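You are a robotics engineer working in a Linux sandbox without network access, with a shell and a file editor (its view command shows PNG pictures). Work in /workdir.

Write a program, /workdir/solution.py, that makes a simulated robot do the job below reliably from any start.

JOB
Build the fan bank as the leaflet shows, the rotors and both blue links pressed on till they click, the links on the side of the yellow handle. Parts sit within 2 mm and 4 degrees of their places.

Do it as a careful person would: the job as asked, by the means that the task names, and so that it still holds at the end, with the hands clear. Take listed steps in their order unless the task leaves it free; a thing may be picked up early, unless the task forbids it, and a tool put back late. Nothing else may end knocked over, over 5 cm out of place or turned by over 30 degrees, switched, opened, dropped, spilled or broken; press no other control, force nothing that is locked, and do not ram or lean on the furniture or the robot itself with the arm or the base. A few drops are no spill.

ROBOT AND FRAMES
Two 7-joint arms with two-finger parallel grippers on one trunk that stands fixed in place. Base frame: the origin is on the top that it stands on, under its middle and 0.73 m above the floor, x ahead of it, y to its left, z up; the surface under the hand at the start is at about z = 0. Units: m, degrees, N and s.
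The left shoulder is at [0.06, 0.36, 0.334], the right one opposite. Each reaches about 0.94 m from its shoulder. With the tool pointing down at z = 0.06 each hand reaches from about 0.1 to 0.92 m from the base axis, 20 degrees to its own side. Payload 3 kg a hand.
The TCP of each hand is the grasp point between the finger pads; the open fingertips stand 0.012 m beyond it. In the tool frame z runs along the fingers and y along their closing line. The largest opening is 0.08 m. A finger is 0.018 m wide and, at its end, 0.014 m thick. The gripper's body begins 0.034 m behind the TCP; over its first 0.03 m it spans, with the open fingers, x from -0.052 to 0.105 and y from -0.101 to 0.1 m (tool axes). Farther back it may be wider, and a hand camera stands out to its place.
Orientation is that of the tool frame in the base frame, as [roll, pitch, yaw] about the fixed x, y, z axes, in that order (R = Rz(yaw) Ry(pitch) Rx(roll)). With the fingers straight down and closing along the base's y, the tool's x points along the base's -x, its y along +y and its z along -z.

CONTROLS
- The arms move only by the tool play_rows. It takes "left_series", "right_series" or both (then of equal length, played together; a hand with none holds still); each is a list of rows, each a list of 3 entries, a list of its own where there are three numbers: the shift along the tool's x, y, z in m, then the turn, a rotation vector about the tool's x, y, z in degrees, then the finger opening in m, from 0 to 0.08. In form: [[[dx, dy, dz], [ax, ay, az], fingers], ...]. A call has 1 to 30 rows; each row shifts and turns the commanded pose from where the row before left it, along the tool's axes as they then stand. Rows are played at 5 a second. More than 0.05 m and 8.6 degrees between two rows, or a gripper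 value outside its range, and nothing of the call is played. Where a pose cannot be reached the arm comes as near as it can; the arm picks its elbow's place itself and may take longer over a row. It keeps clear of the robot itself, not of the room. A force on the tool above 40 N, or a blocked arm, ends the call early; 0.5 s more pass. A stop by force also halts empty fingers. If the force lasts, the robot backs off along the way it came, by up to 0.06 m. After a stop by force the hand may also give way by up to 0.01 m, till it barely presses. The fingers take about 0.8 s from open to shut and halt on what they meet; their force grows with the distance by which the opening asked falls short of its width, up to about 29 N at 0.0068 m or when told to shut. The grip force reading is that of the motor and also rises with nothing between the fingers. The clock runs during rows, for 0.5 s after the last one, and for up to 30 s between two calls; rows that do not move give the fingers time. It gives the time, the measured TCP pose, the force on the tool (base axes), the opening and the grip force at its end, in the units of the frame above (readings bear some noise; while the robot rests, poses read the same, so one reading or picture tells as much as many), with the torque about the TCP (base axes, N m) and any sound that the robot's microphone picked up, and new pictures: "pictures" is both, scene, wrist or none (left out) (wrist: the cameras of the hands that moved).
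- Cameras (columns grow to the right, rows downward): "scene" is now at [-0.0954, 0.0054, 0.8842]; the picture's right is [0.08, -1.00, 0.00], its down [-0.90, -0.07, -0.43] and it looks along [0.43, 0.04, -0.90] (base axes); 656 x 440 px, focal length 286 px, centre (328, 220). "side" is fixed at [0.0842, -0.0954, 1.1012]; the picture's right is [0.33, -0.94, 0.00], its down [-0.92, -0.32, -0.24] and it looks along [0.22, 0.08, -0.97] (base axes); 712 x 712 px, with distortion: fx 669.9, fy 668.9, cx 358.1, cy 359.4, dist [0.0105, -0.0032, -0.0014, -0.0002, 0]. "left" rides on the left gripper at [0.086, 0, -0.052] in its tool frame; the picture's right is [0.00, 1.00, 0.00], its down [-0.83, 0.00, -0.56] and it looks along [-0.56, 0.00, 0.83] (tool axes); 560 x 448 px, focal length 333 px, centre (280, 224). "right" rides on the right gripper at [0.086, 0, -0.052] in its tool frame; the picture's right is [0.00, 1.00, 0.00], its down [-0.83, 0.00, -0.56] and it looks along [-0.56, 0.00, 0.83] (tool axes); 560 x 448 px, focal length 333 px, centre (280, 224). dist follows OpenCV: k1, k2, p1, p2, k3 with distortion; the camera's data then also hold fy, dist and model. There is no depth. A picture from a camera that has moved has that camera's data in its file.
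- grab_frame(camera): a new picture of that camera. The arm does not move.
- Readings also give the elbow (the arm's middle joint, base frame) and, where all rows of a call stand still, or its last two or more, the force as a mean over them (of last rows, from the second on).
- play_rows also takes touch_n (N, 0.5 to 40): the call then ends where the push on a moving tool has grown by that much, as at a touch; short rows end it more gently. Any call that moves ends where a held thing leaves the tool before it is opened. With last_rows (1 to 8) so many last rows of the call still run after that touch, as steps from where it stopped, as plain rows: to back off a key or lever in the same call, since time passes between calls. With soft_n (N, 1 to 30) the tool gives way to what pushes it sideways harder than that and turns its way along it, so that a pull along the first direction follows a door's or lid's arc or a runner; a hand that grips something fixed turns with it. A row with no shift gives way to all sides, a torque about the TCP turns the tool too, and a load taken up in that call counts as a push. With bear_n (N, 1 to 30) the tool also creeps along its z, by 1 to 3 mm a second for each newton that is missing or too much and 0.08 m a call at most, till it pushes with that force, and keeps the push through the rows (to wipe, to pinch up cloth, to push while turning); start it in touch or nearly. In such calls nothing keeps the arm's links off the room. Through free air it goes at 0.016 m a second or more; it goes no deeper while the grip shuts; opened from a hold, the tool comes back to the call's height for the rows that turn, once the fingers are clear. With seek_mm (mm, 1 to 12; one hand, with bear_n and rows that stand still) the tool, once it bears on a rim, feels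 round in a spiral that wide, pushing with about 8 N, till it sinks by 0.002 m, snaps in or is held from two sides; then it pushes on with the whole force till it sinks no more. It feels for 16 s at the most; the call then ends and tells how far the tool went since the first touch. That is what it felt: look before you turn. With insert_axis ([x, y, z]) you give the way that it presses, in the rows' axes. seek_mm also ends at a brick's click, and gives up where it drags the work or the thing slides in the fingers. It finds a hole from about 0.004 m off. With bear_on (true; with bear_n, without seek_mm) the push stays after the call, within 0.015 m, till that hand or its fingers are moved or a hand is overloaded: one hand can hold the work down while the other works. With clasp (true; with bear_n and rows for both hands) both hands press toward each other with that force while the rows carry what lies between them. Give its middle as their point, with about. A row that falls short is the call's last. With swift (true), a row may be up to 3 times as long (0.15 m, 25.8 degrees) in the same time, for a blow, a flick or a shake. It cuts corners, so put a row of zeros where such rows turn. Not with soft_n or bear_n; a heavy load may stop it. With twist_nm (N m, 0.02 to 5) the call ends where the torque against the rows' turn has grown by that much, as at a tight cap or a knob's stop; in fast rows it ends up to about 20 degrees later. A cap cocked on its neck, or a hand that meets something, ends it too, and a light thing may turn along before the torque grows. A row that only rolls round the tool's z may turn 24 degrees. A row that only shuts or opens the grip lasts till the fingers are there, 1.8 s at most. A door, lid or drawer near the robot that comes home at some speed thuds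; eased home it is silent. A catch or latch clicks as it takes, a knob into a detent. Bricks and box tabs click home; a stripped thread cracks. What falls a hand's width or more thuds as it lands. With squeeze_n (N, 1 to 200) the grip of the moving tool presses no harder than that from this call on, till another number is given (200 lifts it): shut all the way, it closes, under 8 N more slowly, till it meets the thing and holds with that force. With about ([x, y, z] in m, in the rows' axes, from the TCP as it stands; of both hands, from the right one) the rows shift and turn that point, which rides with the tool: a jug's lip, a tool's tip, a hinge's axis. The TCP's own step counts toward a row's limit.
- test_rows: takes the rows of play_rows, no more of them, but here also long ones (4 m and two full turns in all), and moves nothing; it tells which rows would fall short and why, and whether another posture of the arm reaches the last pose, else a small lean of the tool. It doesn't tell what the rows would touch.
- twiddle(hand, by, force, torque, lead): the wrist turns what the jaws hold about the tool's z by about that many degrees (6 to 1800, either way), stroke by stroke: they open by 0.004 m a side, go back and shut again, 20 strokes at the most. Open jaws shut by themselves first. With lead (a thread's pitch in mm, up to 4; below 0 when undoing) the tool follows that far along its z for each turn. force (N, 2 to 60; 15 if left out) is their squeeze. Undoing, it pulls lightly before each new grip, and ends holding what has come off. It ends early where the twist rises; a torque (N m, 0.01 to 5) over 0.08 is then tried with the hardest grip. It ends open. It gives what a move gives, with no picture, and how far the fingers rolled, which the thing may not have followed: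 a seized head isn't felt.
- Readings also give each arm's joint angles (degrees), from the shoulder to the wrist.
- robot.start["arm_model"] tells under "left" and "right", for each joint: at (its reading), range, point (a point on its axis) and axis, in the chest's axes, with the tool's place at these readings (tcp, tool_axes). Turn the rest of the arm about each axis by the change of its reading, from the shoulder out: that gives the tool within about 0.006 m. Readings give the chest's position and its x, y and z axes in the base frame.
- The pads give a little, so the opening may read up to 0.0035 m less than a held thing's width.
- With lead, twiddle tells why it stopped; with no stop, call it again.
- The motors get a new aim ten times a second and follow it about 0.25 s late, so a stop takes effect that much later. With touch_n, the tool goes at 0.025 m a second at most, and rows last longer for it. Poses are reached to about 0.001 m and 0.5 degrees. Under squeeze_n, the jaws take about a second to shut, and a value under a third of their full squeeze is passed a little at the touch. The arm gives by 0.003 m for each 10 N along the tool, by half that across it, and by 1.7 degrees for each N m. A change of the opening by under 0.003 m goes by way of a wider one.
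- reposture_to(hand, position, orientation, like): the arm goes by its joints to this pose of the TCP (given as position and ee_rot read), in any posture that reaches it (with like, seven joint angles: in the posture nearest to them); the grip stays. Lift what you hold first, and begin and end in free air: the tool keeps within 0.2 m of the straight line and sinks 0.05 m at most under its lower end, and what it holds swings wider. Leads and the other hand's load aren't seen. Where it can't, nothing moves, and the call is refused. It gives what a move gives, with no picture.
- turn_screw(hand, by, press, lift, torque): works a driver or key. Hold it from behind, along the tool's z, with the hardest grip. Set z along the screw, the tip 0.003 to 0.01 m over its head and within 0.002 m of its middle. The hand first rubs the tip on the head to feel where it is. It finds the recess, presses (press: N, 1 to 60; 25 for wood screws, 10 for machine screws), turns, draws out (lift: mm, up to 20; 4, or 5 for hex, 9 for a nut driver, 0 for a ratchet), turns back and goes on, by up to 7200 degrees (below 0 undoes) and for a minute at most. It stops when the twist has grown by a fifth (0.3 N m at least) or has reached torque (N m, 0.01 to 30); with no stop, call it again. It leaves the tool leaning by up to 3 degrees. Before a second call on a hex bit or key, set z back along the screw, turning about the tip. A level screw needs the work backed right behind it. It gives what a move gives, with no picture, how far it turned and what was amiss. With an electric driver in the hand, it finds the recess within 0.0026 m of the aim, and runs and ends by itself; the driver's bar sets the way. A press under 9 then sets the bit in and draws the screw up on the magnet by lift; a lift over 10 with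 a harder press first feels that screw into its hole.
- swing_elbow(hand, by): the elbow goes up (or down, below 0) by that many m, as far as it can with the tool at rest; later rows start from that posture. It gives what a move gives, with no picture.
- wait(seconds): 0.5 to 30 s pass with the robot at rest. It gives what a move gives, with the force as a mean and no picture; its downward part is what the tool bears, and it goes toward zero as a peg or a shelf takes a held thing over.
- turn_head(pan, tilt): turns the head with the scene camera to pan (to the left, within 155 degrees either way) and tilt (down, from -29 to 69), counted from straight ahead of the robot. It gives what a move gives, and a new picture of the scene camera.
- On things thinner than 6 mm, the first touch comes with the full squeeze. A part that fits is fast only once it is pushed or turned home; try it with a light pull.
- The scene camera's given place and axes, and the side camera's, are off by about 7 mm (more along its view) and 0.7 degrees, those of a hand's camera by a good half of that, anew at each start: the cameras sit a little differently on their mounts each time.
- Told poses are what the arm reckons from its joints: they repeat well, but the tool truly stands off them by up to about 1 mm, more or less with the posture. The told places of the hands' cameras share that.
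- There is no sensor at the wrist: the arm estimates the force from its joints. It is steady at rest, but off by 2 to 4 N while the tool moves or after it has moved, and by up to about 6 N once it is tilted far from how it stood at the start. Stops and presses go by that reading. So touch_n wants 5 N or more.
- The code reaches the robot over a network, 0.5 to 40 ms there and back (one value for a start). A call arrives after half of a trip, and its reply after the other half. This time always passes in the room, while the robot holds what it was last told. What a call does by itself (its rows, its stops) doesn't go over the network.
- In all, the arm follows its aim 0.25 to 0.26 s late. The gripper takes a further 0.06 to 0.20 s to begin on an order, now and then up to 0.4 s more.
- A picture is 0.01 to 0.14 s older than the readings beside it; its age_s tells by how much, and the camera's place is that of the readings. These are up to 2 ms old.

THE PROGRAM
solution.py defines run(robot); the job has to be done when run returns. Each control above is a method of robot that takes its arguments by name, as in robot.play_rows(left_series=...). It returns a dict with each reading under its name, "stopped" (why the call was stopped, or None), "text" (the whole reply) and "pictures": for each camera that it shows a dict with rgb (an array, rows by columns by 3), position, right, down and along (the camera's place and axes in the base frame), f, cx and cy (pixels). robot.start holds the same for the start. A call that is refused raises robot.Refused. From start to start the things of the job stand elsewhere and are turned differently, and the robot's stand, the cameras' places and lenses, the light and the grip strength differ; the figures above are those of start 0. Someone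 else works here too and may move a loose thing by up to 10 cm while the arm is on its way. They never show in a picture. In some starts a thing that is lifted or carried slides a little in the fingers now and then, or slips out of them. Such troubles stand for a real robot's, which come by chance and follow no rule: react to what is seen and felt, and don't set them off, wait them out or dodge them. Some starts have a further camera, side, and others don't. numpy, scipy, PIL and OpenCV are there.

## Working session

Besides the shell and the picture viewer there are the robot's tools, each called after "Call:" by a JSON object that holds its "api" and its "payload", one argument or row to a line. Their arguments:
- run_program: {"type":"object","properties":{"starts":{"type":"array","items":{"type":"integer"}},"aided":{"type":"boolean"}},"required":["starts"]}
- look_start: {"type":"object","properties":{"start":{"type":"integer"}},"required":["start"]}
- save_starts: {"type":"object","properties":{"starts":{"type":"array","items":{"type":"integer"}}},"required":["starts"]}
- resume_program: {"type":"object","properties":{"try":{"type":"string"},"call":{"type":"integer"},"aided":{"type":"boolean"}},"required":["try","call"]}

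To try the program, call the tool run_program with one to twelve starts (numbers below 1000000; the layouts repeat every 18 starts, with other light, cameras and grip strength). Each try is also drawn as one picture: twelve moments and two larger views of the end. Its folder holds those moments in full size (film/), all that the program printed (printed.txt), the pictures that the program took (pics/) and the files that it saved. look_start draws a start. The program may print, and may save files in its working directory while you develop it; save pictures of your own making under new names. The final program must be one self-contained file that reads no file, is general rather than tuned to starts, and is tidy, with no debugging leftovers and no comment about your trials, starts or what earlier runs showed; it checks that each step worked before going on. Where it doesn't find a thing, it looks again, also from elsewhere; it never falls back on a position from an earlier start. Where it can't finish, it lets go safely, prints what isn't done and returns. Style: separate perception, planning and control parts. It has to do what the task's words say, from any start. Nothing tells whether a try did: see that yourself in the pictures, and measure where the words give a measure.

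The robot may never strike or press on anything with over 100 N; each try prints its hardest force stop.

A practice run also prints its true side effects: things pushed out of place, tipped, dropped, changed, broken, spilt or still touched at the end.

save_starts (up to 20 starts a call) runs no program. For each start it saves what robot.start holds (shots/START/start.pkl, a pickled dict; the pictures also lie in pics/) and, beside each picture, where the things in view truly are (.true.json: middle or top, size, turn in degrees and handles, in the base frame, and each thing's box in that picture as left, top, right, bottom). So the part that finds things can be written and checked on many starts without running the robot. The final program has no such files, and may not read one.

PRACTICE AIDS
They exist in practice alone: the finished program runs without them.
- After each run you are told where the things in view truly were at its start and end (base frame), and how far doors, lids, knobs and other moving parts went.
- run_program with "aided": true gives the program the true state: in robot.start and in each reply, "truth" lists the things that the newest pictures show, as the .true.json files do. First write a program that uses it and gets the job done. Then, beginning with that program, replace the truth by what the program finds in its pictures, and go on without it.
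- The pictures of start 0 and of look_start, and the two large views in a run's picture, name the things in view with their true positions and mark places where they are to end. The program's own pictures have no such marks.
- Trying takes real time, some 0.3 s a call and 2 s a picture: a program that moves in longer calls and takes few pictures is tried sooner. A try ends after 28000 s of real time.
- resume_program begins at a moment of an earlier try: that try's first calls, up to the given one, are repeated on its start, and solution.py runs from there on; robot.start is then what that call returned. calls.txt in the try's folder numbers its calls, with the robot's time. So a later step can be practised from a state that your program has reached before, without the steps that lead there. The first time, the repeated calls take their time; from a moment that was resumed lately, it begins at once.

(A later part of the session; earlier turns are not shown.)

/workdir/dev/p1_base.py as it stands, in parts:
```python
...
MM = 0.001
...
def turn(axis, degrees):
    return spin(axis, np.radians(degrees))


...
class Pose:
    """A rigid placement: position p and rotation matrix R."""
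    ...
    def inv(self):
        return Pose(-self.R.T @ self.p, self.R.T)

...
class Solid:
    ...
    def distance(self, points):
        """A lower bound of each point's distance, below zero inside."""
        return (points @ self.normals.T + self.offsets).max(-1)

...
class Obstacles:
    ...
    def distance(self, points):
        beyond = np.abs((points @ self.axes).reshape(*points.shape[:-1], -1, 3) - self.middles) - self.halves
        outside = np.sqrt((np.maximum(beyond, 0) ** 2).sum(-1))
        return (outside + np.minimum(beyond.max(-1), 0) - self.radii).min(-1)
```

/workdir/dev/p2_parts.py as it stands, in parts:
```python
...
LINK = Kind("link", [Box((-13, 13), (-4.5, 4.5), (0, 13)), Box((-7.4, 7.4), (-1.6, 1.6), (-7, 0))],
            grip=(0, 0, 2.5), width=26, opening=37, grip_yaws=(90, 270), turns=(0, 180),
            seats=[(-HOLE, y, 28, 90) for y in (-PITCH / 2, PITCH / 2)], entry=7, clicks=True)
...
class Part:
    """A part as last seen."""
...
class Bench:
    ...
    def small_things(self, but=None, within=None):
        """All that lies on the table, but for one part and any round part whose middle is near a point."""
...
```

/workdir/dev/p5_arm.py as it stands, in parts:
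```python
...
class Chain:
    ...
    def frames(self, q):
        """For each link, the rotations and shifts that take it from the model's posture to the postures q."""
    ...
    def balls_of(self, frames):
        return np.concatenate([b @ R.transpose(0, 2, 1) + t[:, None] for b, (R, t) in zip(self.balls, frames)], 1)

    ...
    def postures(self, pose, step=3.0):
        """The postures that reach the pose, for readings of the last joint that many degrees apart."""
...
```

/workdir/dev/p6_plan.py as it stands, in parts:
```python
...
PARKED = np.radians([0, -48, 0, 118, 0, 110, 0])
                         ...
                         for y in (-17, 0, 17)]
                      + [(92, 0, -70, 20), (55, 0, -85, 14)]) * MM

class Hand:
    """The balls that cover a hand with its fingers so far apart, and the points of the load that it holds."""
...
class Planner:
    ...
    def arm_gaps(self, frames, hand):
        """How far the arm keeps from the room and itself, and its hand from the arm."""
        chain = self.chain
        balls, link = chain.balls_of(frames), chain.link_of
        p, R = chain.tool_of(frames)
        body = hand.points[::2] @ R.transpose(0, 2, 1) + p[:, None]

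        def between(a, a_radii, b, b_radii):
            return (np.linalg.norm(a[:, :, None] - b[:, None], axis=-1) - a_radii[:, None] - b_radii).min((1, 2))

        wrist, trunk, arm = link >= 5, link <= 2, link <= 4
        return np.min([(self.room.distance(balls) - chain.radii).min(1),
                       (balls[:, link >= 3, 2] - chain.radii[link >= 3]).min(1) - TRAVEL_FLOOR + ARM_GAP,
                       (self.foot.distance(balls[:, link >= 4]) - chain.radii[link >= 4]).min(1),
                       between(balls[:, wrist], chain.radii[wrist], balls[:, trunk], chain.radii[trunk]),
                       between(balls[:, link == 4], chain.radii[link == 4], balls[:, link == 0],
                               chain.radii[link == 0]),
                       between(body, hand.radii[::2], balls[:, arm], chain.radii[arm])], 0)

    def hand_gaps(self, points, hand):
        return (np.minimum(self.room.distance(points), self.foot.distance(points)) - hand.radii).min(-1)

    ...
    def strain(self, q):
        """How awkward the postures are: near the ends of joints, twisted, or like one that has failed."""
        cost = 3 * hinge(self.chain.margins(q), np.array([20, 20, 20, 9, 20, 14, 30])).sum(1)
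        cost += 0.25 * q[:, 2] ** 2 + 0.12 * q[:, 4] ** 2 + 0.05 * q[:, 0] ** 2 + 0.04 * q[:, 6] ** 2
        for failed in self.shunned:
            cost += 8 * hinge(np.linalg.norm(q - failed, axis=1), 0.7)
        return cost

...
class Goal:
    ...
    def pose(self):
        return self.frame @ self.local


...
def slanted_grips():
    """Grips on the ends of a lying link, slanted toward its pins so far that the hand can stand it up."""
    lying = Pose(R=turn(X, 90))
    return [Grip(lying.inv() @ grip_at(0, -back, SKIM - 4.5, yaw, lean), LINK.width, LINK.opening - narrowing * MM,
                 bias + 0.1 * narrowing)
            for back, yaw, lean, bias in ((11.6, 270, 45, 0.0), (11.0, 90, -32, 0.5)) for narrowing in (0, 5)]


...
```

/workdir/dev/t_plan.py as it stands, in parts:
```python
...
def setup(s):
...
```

```bash
cd /workdir && cat dev/p7_control.py dev/t_plan.py dev/tools.py dev/e7.py dev/mont.py; cat /tmp/t.py
```

```text
# ======================================================================================
# Control
# ======================================================================================

class Trouble(Exception):
    """A step did not work; the bench has to be looked at afresh."""


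class Rig:
    """The robot's controls, with its latest readings."""

    def __init__(self, robot):
        self.robot, self.readings = robot, dict(robot.start)
        self.Refused = robot.Refused

    def call(self, control, **arguments):
        reply = getattr(self.robot, control)(**arguments)
        self.readings.update(reply)
        return reply

    def picture(self, camera):
        return self.call("grab_frame", camera=camera)["pictures"][camera]


class Arm:
    """One arm: its moves, its fingers and its camera."""

    def __init__(self, rig, side):
        self.rig, self.side = rig, side
        chest = Pose(rig.readings["chest position"], np.array(rig.readings["chest axes"]).T)
        self.chain = Chain(rig.readings["arm_model"][side], chest)
        self.planner = None
        self.opening = min(self.width, 0.08)
        self.mount = Pose()          # the camera's true pose in the frame of its told one
        self.load = None             # the part in the fingers, with its pose in the tool's frame
        self.clicked = False

    def reading(self, name):
        return self.rig.readings[f"{self.side}_{name}"]

    @property
    def pose(self):
        R = Rotation.from_euler("xyz", self.reading("ee_rot"), degrees=True).as_matrix()
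        return Pose(self.reading("position"), R)

    @property
    def joints(self):
        return np.radians(self.reading("joint angles"))

    @property
    def width(self):
        return self.reading("width")

    @property
    def hand(self):
        if self.load is None:
            return Hand(self.opening)
        return Hand(self.width, self.load.pose(self.load.kind.points()))

    def look(self):
        picture = self.rig.picture(self.side)
        fingers = [(self.pose, solid) for solid in finger_solids(self.width)]
        return View(picture, told_camera(picture) @ self.mount, fingers)

    def play(self, rows, **options):
        """Play the rows; tells whether they ran to their end."""
        reply = self.rig.call("play_rows", **{f"{self.side}_series": rows}, **options)
        self.clicked |= any(line.startswith("heard") and ("snap" in line or "click" in line)
                            for line in reply["text"].splitlines())
        return not reply["stopped"] and "out of reach" not in reply["text"]

    def rest(self, rows=1, **options):
        return self.play([[[0, 0, 0], [0, 0, 0], self.opening]] * rows, **options)

    def set_fingers(self, opening):
        self.opening = opening
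        self.rest(2)

    def glide(self, target, stride=0.015, **options):
        """Move the tool along a straight line; tells whether it got there."""
        R, step = self.pose.R, self.pose.step_to(target)
        distance, angle = self.pose.gap_to(target)
        count = int(np.clip(np.ceil(max(distance / stride, angle / 5)), 1, 30))
        twist, rows = R.T @ step[3:] / count, []
        for _ in range(count):
            rows.append([(R.T @ step[:3] / count).tolist(), np.degrees(twist).tolist(), self.opening])
            R = R @ Rotation.from_rotvec(twist).as_matrix()
        return self.play(rows, **options)

    def settle(self, target, within=0.35 * MM):
        """Bring the tool to a nearby pose in free air, correcting till the readings agree."""
        for _ in range(4):
            distance, angle = self.pose.gap_to(target)
            if distance < within and angle < 0.2:
                return
            if not self.glide(target):
                break
        if self.pose.gap_to(target)[0] > 2 * MM:
            self.planner.shunned.append(self.joints)
            raise Trouble(f"the {self.side} hand was held up")

    def feel(self, target, force=7.0):
        """Move slowly toward the target till the tool is there or touches something; tells whether it is there."""
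        return self.glide(target, stride=0.005, touch_n=force)

    def rise(self):
        """Lift the hand straight up till it is over everything on the bench."""
        high = self.hand.hover(self.pose)
        if high.p[2] - self.pose.p[2] > 3 * MM:
            self.glide(high, stride=0.012)

    def travel(self, goal):
        """Go through free air to the posture goal."""
        self.rise()
        way = self.planner.route(self.joints, goal, self.hand)
        if way is None:
            self.planner.shunned.append(goal)
            raise Trouble(f"the {self.side} arm has no free way")
        for end in way:
            start = self.joints
            count = int(np.ceil(np.degrees(np.abs(end - start).max()) / 50))
            for q in np.linspace(start, end, count + 1)[1:]:
                self.swing(q)

    def swing(self, q):
        tool = self.chain.pose(q)
        try:
            reply = self.rig.call("reposture_to", hand=self.side, position=tool.p.tolist(),
                                  orientation=Rotation.from_matrix(tool.R).as_euler("xyz", degrees=True).tolist(),
                                  like=np.degrees(q).tolist())
        except self.rig.Refused as refusal:
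            reply = {"stopped": str(refusal)}
        if self.load and not self.holds():
            raise Trouble(f"the {self.load.kind.name} slipped out of the fingers")
        if reply["stopped"]:
            self.planner.shunned.append(q)
            raise Trouble(f"the {self.side} arm did not get through: {reply['stopped']}")

    def holds(self):
        return self.width > 0.004
for f in ('p1_base','p2_parts','p3_edges','p5_arm','p6_plan','tools'): exec(open(f'/workdir/dev/{f}.py').read())
class A:
    def __init__(s,side,pl): s.side,s.planner,s.joints=side,pl,PARKED
def setup(s):
    d=load(f'/workdir/shots/{s}/start.pkl'); T=truth(s); chest=Pose(d['chest position'],np.array(d['chest axes']).T)
    C={k:Chain(d['arm_model'][k],chest) for k in ('left','right')}
    B=[t for t in T if 'board' in t['name']][0]['centre']; L=[t for t in T if 'leaflet' in t['name']][0]['centre']
    bench=Bench(level([B[0],B[1],0.014]),level([L[0]-0.095-B[0],L[1]-B[1],0]))
    for t in T:
        c=np.array(t['centre'])
        if 'housing' in t['name']: bench.loose.append(Part(HOUSING,level([c[0],c[1],0.039],t['yaw'])))
        if 'rotor' in t['name']: bench.loose.append(Part(ROTOR,level(c+[0,0,0.010],t['yaw'])))
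        if 'filter' in t['name']: P=level([c[0],c[1],0.026],t['yaw']+90); bench.loose.append(Part(FILTER,P@Pose([0.006,0,0])))
        if 'link' in t['name']:
            if t['tilt']: c[2]-=0.0005
            P=Pose(c,turn(Z,t['yaw'])@turn(X,t['tilt'])); bench.loose.append(Part(LINK,P@Pose([0,0,-0.003])))
    arms=[A('left',Planner(C['left'],C['right'])),A('right',Planner(C['right'],C['left']))]
    for a in arms: a.planner.set_room(bench.large_things())
    return bench,arms
if __name__=='__main__':
  for s in map(int,sys.argv[1:]):
    bench,arms=setup(s); line='%2d'%s; t0=time.time(); act=None
    for kind in KINDS:
        line+=' '+kind.name.split()[-1][0].upper()+':'
        for it in range(8):
            if not bench.open_seats(kind): break
            part=bench.loose_of(kind)[0]; m=plan_move({a:0.3*(a is not act) for a in arms},bench,part)
            if not m.arm: line+=' NONE'; bench.loose.remove(part); bench.fitted[kind,bench.open_seats(kind)[0]]=Part(kind,bench.seat(kind,bench.open_seats(kind)[0])); continue
            act=m.arm; c,g,q=choose_goal(m.arm.planner,bench,part,m.grip,m.goals,m.posture)
            tool=part.pose@m.grip.tool; lean=np.degrees(np.arcsin(tool.R[2,0]))
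            line+=' %s%.1f'%(m.arm.side[0],m.cost)+('/%d'%round(lean) if abs(lean)>1 else '')+('*' if abs(m.posture[4])>1.8 else '')+{'seat':'','stand':'>st','spot':'>SPOT'}[g.place]
            if g.place=='seat': bench.loose.remove(part); bench.fitted[kind,g.index]=Part(kind,g.pose)
            else: part.pose=g.pose if g.place=='spot' else g.frame
    print(line,'%.0fs'%(time.time()-t0),flush=True)
import pickle,glob,os,json,time,sys
DEBUG=False
np.set_printoptions(precision=3,suppress=True,linewidth=170)
def draw(view,outlines,pose,sc=2,box=None,im=None):
    im=cv2.resize(view.rgb[...,::-1],None,fx=sc,fy=sc,interpolation=cv2.INTER_CUBIC) if im is None else im[::-1,::-1].copy()
    m=Matches([view],outlines,pose,2); px=view.project(pose(m.groups[0][1])) if m.groups else np.zeros((0,2)); h=Fit(pose,m).support>0.4
    for p,ok in zip(px,h):
        q=(p+0.5)*sc-0.5
        cv2.circle(im,(int(q[0]*16),int(q[1]*16)),14,(0,255,0) if ok else (0,0,255),-1,cv2.LINE_AA,4)
    if box is not None and len(px):
        c=(px.min(0)+px.max(0))/2*sc; w,h=box
        im=cv2.getRectSubPix(im,(w,h),(float(c[0]),float(c[1])))
    return im[::-1,::-1].copy()
def grid(ims,cols,name='a'):
    H=max(i.shape[0] for i in ims);W=max(i.shape[1] for i in ims)
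    ims=[cv2.copyMakeBorder(i,0,H-i.shape[0],0,W-i.shape[1],0) for i in ims]
    while len(ims)%cols: ims.append(np.zeros_like(ims[0]))
    cv2.imwrite('/workdir/v/'+name+'.png',np.vstack([np.hstack(ims[i:i+cols]) for i in range(0,len(ims),cols)]))
def load(f): return pickle.load(open(f,'rb'))
def ps(p): return '%s rpy %s'%((p.p*1000).round(1),Rotation.from_matrix(p.R).as_euler('xyz',degrees=True).round(1))
def wview(pic,mount=Pose(),extra=()):
    T=Pose(pic['tp'],pic['tR']); return View(pic,told_camera(pic)@mount,[(T,s) for s in finger_solids(pic['w'])]+list(extra))
def truth(s):
    th={}
    for f in glob.glob(f'/workdir/shots/{s%18}/pics/*.true.json'):
        for t in json.load(open(f))['things']: th[(t['name'],tuple(t['centre']))]=t
    return list(th.values())
import pickle
def run(robot):
    rig=Rig(robot); arms={s:Arm(rig,s) for s in ('left','right')}; L,R=arms['left'],arms['right']
    T={(t['name'],tuple(t['centre'])):t for t in robot.start['truth']}
    B=[t for t in T.values() if 'board' in t['name']][0]['centre']; Lf=[t for t in T.values() if 'leaflet' in t['name']][0]['centre']
    bench=Bench(level([B[0],B[1],0.014]),level([Lf[0]-0.097,Lf[1],0]))
    L.planner=Planner(L.chain,R.chain,bench); R.planner=Planner(R.chain,L.chain,bench)
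    def save(name,arm=None,cam=None,part=None):
        pic=dict(rig.picture(cam or arm.side)); pic['truth']=rig.readings['truth']; pic['part']=part
        if arm: pic.update(tp=arm.pose.p,tR=arm.pose.R,w=arm.width,side=arm.side)
        pickle.dump(pic,open(name+'.pkl','wb'))
        for t in pic['truth']: T.setdefault((t['name'],tuple(t['centre'])),t)
    for a in (L,R): a.glide(a.pose.raised(0.42-a.pose.p[2]),0.03)
    L.planner.set_other(R.joints); L.travel(PARKED); L.planner.set_other(PARKED); R.travel(PARKED)
    save('scene',cam='scene')
    for a,sg in ((L,1),(R,-1)):
        c,q=a.planner.outlook(bench.board([-0.02,sg*0.30,0]),0.42,a.hand,a.joints,leans=(17,34)); a.travel(q); save('over_'+a.side,a)
        for i,(yaws,leans,d) in enumerate((((0,),(25,),0.23),((-60,-75,-90,-105),(0,12),0.2),((150,165,180,195,210),(0,12),0.2),((60,75,90,105),(0,12),0.2),((0,),(0,),0.19))):
            c,q=min(((lambda o:(o[0]+3*abs(y),o[1]))(a.planner.outlook(bench.carrier((0,y,0)),d,a.hand,a.joints,yaws,leans)) for y in (0,-0.05,0.05)),key=lambda o:o[0]); print(a.side,'cal',i,round(c,2),None if q is None else np.degrees(q).round())
            try:
                if c<1.3: a.travel(q); a.rest(); save('cal%d_%s'%(i,a.side),a)
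            except Trouble as e: print('TROUBLE',e)
        a.travel(PARKED)
    rng=np.random.default_rng(int(abs(robot.start['left_position'][0])*1e4))
    parts=[t for t in T.values() if any(k in t['name'] for k in ('housing','rotor','link','filter'))]
    active=None; n=0; seen=0
    for t in sorted(parts,key=lambda t:-t['centre'][1]):
        c=np.array(t['centre']); k=[k for k in KINDS if k.name.split()[-1] in t['name']][0]
        if k is ROTOR:
            seen+=1
            if seen>1: continue
        P={HOUSING:level(c+[0,0,0.0125],t['yaw']),ROTOR:level(c+[0,0,0.01]),FILTER:level([c[0],c[1],0.026],t['yaw']+90)@Pose([0.006,0,0]),LINK:level([c[0],c[1],c[2]-0.004],t['yaw'])}[k]
        for rep in range(2 if k is LINK else 1):
            opts=[]; hand=Hand(k.opening)
            for a in (L,R):
                for yaw in (k.grip_yaws if k is FILTER else range(0,360,30)):
                    for lean in (0,-10,20):
                        cst,q=a.planner.stroke(P.shifted(rng.normal(size=3)*[0.004,0.004,0])@grip_at(*k.grip,yaw,lean),hand,a.joints)
                        opts.append((cst+(lean/25)**2+0.4*(a is not active)+rng.random()*0.4,a,q))
            cst,a,q=min(opts,key=lambda o:o[0]); print(t['name'],c,a.side,round(cst,2),np.degrees(q).round())
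            try:
                if active not in (None,a): active.travel(PARKED)
                active=a; a.set_fingers(k.opening); a.travel(q); a.rest(); save('%s%d'%(k.name.split()[-1],n),a,part=t); n+=1
            except Trouble as e: print('TROUBLE',e)
import sys,pickle,cv2,numpy as np,os
# usage: mont.py out dir cols scale names...
out,d,cols,sc=sys.argv[1],sys.argv[2],int(sys.argv[3]),float(sys.argv[4])
ims=[]
for n in sys.argv[5:]:
    if n.endswith('.png'): im=cv2.imread(os.path.join(d,n))
    else: im=pickle.load(open(os.path.join(d,n+'.pkl'),'rb'))['rgb'][::-1,::-1,::-1].copy()
    im=cv2.resize(im,None,fx=sc,fy=sc,interpolation=cv2.INTER_CUBIC if sc>1 else cv2.INTER_AREA)
    cv2.putText(im,n,(5,20),0,0.6,(0,0,255),2); ims.append(im)
H=max(i.shape[0] for i in ims);W=max(i.shape[1] for i in ims)
ims=[cv2.copyMakeBorder(i,0,H-i.shape[0],0,W-i.shape[1],0) for i in ims]
while len(ims)%cols: ims.append(np.zeros_like(ims[0]))
cv2.imwrite('v/'+out+'.png',np.vstack([np.hstack(ims[i:i+cols]) for i in range(0,len(ims),cols)]))
__name__='x'; exec(open('/workdir/dev/t_plan.py').read())
bench,arms=setup(0); bench.loose=[]
part=Part(LINK,bench.board@Pose((0.02,-0.29,0.0045),turn(Z,0)@turn(X,90)))
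for g in slanted_grips()[::2]:
    hand=Hand(g.opening,g.tool.inv()(LINK.points())); things=bench.small_things(part)
    for goal in stand_goals(bench,part):
        low=goal.pose@g.tool; P=low(hand.points)
        print('goal',ps(low),'fing',things.distance(P[hand.fingers]).min().round(4),'body',(things.distance(P[hand.body])-hand.radii[hand.body]).min().round(4),'room',arms[1].planner.hand_gaps(P,hand).round(3),[round(a.planner.stroke(low,hand,things,PARKED)[0],1) for a in arms],len(arms[1].chain.postures(low)) if 0 else '')
    for a in arms:
        print(a.side,[round(a.planner.stroke(bench.board@Pose((0.02,-0.29,0.0045),turn(Z,y)@turn(X,90))@g.tool,Hand(g.opening),things,PARKED)[0],1) for y in range(0,360,30)])
```

```bash
cd /workdir && cat > /tmp/t2.py <<'E'
__name__='x'; exec(open('/workdir/dev/t_plan.py').read())
bench,arms=setup(0); bench.loose=[]
part=Part(LINK,bench.board@Pose((0.02,-0.29,0.0045),turn(Z,0)@turn(X,90)))
things=bench.small_things(part)
for g in slanted_grips()[::2]:
    hand=Hand(g.opening); low=part.pose@g.tool; P=low(hand.points)
    print(ps(low))
    print('fing',things.distance(P[hand.fingers]).min().round(4),'body',(things.distance(P[hand.body])-hand.radii[hand.body]).round(4))
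    print('room',arms[1].planner.hand_gaps(P,hand).round(3))
E
python /tmp/t2.py
```

```text
[ 380.  -316.6   29.7] rpy [180. -45.  90.]
fing 0.0009 body [0.033 0.057 0.033 0.057 0.033 0.057 0.033 0.057 0.033 0.057 0.033 0.057 0.033 0.057 0.033 0.057 0.033 0.057 0.01  0.01  0.01  0.038 0.038 0.038 0.117 0.117 0.117 0.147
 0.147 0.147 0.11  0.101]
room 0.14
[ 380.  -316.    29.8] rpy [-180.   32.  -90.]
fing 0.0009 body [0.041 0.07  0.041 0.07  0.041 0.07  0.041 0.07  0.041 0.07  0.041 0.07  0.041 0.07  0.041 0.07  0.041 0.07  0.081 0.081 0.081 0.115 0.115 0.115 0.005 0.005 0.005 0.032
 0.032 0.032 0.007 0.045]
room 0.135
```

```bash
cd /workdir && cat > /tmp/t2.py <<'E'
__name__='x'; exec(open('/workdir/dev/t_plan.py').read())
bench,arms=setup(0); bench.loose=[]
g=slanted_grips()[0]; hand=Hand(g.opening)
for yaw in range(0,360,60):
    part=Part(LINK,bench.board@Pose((0.02,-0.29,0.0045),turn(Z,yaw)@turn(X,90)))
    low=part.pose@g.tool; pl=arms[1].planner; q=pl.chain.postures(low,4.0)
    if len(q)==0: print(yaw,'none'); continue
    q=q[np.argsort(pl.strain(q))[:3]]; fr=pl.chain.frames(q); b=pl.chain.balls_of(fr)
    print(yaw,np.degrees(q[0]).round(),pl.strain(q).round(1),pl.arm_gaps(fr,hand).round(3),(b[0,:,2]-pl.chain.radii)[pl.chain.link_of>=4].round(3))
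E
python /tmp/t2.py
```

```text
0 [-20.  19.  12. 155.  73.  43.  11.] [0.2 0.3 0.3] [0.017 0.017 0.017] [0.391 0.357 0.322 0.267 0.189 0.181 0.15  0.152 0.108 0.068 0.095 0.095 0.063]
60 [ -6.  26.   5. 139.  21.  59.  11.] [0. 0. 0.] [0.017 0.017 0.017] [0.385 0.352 0.318 0.266 0.189 0.181 0.15  0.152 0.108 0.068 0.095 0.095 0.063]
120 [ 15.  27.   0. 135. -12.  62.  -5.] [0. 0. 0.] [0.017 0.017 0.017] [0.383 0.342 0.302 0.249 0.175 0.182 0.15  0.152 0.108 0.068 0.095 0.095 0.063]
180 [ 33.  21.  -5. 149. -53.  49. -13.] [0.1 0.2 0.2] [0.017 0.017 0.017] [0.389 0.342 0.297 0.241 0.167 0.181 0.15  0.152 0.108 0.068 0.095 0.095 0.063]
240 [  31.   15.   -7.  163. -125.   42.   -1.] [0.6 0.6 0.7] [0.017 0.017 0.017] [0.394 0.353 0.312 0.256 0.179 0.182 0.151 0.152 0.108 0.068 0.095 0.095 0.063]
300 [ -3.  14.   4. 166. 152.  44.  -1.] [1.4 1.4 1.4] [0.017 0.017 0.017] [0.394 0.353 0.312 0.256 0.179 0.182 0.151 0.152 0.108 0.068 0.095 0.095 0.063]
```

```bash
cd /workdir && cat > /tmp/t2.py <<'E'
__name__='x'; exec(open('/workdir/dev/t_plan.py').read())
bench,arms=setup(0)
for a in arms:
    c=a.planner.chain; fr=c.frames(PARKED[None]); b=c.balls_of(fr)[0]; print((c.pose(PARKED).inv()(b[c.link_of==6])*1000).round(), c.radii[c.link_of==6])
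E
python /tmp/t2.py
```

```text
[[  -0.   -0. -130.]
 [  -0.  -62. -135.]
 [  -0.   62. -135.]
 [ -55.   -0. -128.]] [0.054 0.03  0.03  0.018]
[[  -0.    0. -130.]
 [  -0.   62. -135.]
 [   0.  -62. -135.]
 [ -55.    0. -128.]] [0.054 0.03  0.03  0.018]
```

```bash
cd /workdir && python - <<'E'
import re
p='dev/p6_plan.py'; s=open(p).read()
s=s.replace("""                      + [(92, 0, -70, 20), (55, 0, -85, 14)]) * MM""","""                      + [(92, 0, -70, 20), (55, 0, -85, 14), (-55, 0, -128, 18), (0, 0, -130, 54)]) * MM""")
s=s.replace("""        wrist, trunk, arm = link >= 5, link <= 2, link <= 4
""","""        wrist, trunk, arm, fore = link >= 5, link <= 2, link <= 4, (link >= 3) & (link <= 5)
""")
s=s.replace("""(balls[:, link >= 3, 2] - chain.radii[link >= 3]).min(1)""","""(balls[:, fore, 2] - chain.radii[fore]).min(1)""")
open(p,'w').write(s)
E
timeout 560 python dev/t_plan.py 0 1 2 3 4 5 6 7 8 > /tmp/pa.txt & timeout 560 python dev/t_plan.py 9 10 11 12 13 14 15 16 17 > /tmp/pb.txt; wait; cat /tmp/pa.txt /tmp/pb.txt
```

```text
 0 F: l0.9/10 H: r1.6/-10 r0.8 r0.5 R: l0.8 l1.1/-10 l0.7 L: l1.2/45>st l0.8/10 l2.5>SPOT l1.0/45>st r0.8 17s
 1 F: l1.0/10 H: l1.6/20 r2.4/20 r0.6 R: l2.4/28 r2.5/28 r0.7/10 L: l2.5/-10 r5.2/-15>SPOT l1.7/45>st l1.1/-10 26s
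 2 F: l1.0/10 H: r1.6/20 r1.4/10 r0.5 R: l1.3/-10 l2.6/-20 l0.9/-10 L: r5.3/28 l3.9/-32>st l0.9/10 17s
 3 F: r2.0/-10 H: r0.6 l1.6/20 l0.6 R: l0.5 l1.2/-10 l0.7 L: l1.2/45>st l0.8/10 l2.6>SPOT l0.9/45>st r0.8 14s
 4 F: l0.9/10 H: l1.0/10 r1.0 r0.5 R: l1.3/-10 r2.0/28 r0.5 L: l3.1/-32>st l0.9 r2.6/45>st r0.6/10 15s
 5 F: l0.9/10 H: l0.5 r1.7 r0.5 R: l1.3/-10 r2.0/28 r0.5 L: r3.7/15>SPOT l1.6/45>st l1.7/-20 r3.7/15>SPOT l1.6/45>st r0.9/10 30s
 6 F: l0.9/10 H: l1.2/20 r1.5/10 r0.5 R: l1.3/-10 r2.0/28 r0.5 L: l4.9/15>SPOT l0.9/45>st l1.7/-20 r3.6/15>SPOT l1.4/45>st r0.9/10 30s
 7 F: l0.9/10 H: r0.9 l1.4/20 l0.6/10 R: l0.4 l0.8/-10 r0.8 L: l3.2>SPOT l1.0/45>st l0.7/10 l2.5>SPOT l1.0/45>st l0.8/10 23s
 8 F: r1.9/-10 H: r0.6 r1.0/-10 r0.8/-10 R: l0.7 l0.8/-10 r0.8 L: l5.0>SPOT l0.9/45>st l0.7/10 l2.0/-32>st l0.8/10 14s
 9 F: l0.9/10 H: r1.0 r1.2/-10 r0.6 R: l0.8 l1.1/-10 l0.7 L: l2.6>SPOT l0.9/45>st l0.8/10 r3.4/-32>st r0.6/10 19s
10 F: l1.0/10 H: l1.4/20 r1.1 r0.5 R: l1.3/-10 l2.6/-20 l0.9/-10 L: l1.9/45*>st l0.8/10 r1.9 16s
11 F: l0.9/10 H: r1.0 r0.9/-10 l0.7 R: l0.5 l1.2/-10 l0.7 L: r1.9/10 l2.2/45*>st r0.8 13s
12 F: l0.9/10 H: r1.2/-10 l2.6/28 l0.8/10 R: l0.4 l0.6 l1.0/10 L: l2.4>SPOT l0.9/45>st l0.7/10 l2.7/-20 21s
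13 F: l0.9/10 H: r1.2/-10 l1.5/20 l0.8/10 R: l0.4 l0.6 l1.0/10 L: l1.8/10 l1.8/20 13s
14 F: l0.9/10 H: l0.5 r2.1/-10 r0.6/10 R: l1.3/-10 r2.0/28 r0.5 L: r2.6/45>st r1.3/20 r3.5>SPOT l1.4/45>st r0.9/10 20s
15 F: l0.9/10 H: r1.1 r2.1/28 r0.5 R: l0.8 l1.1/-10 l0.7 L: r3.0/45>st r0.6/10 r2.5/45>st r0.6/10 13s
16 F: l0.9/10 H: r0.9 r1.1/-10 r0.5 R: l0.8 l1.2/-10 l0.7 L: r1.7 l4.8/15>SPOT l0.9/45>st r0.8 17s
17 F: l0.9/10 H: l0.7/10 r2.4/-10 r0.6 R: l1.3/-10 r2.0/28 r0.5 L: r3.9/15>SPOT l1.4/45>st r1.7/20 l2.5/45>st r0.9/10 23s
```

```bash
cd /workdir && ls runs; ls runs/006_start0 | head -40; grep -n -i -B1 -A3 "snap" runs/006_start0/printed.txt | head -40; cat dev/t_f1.py
```

```text
002_start0
003_start0
004_start0
005_start0
006_start0
007_start0
008_start0
008_start1
009_start1
009_start10
009_start13
009_start3
009_start6
009_start8
a0.pkl
a1.pkl
a2.pkl
a3.pkl
a4.pkl
a5.pkl
a6.pkl
a7.pkl
a8.pkl
a9.pkl
b0.pkl
b1.pkl
b2.pkl
b3.pkl
calls.txt
film
film.png
pics
printed.txt
solution.py
93-over [('blue link', [0.442, -0.42, 0.019], 162.0, 90), ('blue link', [0.259, -0.063, 0.062], 90.0, 1)]
94:[72 play_rows] right joints allow a turn about the tool's z of: [110.0, -250.0] | heard: snap | stopped in row 1 (right hand): the force on the tool changed by as much as was asked; the commanded pose now lies on the row's line, as far along as the tool got
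95-link down 6 right p [ 0.2588 -0.062   0.062 ] rot [-180.0, 0.3, 179.8] F [-0.6 -1.4  1.2] M [ 0.07  0.02 -0.08] w 0.0253 gf 29.0 t 122.8 stopped stopped in row 1 (right hand): the force on the tool changed by as much as was asked; the commanded pose now lies on the row's line, as far along as the tool got
96-[73 grab_frame] taken
97-[74 grab_frame] taken
for f in ('p1_base','p2_parts','p3_edges','p4_find','tools'): exec(open(f'/workdir/dev/{f}.py').read())
out={}; ims=[]
for D in sorted(glob.glob('/workdir/runs/00[89]_start*')):
    if D.endswith('008_start1'): continue
    pic=load(D+'/scene.pkl'); v=View(pic); t0=time.time(); b=find_bench(v)
    T={t['name']:t for t in truth(int(D.split('start')[1]))}
    print(D[-12:],'board',ps(b.board),T['teal work board']['centre'],'leaf rel',ps(b.board.inv()@b.leaflet),(np.array(T['fan leaflet']['centre'])-T['teal work board']['centre'])[:2]-[0.097,0],'%.1fs'%(time.time()-t0))
    ims.append(draw(v,LEAFLET_OUTLINES,b.leaflet,1,im=draw(v,BOARD_OUTLINES,b.board,1)))
    res={}
    for side in ('left','right'):
        t0=time.time(); views=[wview(load(f)) for f in sorted(glob.glob(D+'/cal*_%s.pkl'%side))]
        poses=[find_pins(v,b.carrier) for v in views]
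        ok=[(v,p) for v,p in zip(views,poses) if p]
        M,C,e=calibrate(*zip(*ok),b.carrier); print('   ',side,len(ok),len(views),'M',ps(M),'C',ps(C),round(e,2),'%.1fs'%(time.time()-t0))
        res[side]=(M.p,M.R,C.p,C.R)
        for v,p in ok: v.camera=v.told@M
        print('        ',[((fit_model([v],PIN_OUTLINES,C,spread(2,2,.3,.3)).pose.p-C.p)*1000).round(1).tolist() for v,p in ok])
    res['leaf']=((b.board.inv()@b.leaflet).p,(b.board.inv()@b.leaflet).R)
    out[D]=res
pickle.dump(out,open('/workdir/dev/cals.pkl','wb')); grid(ims[:6],3)
```

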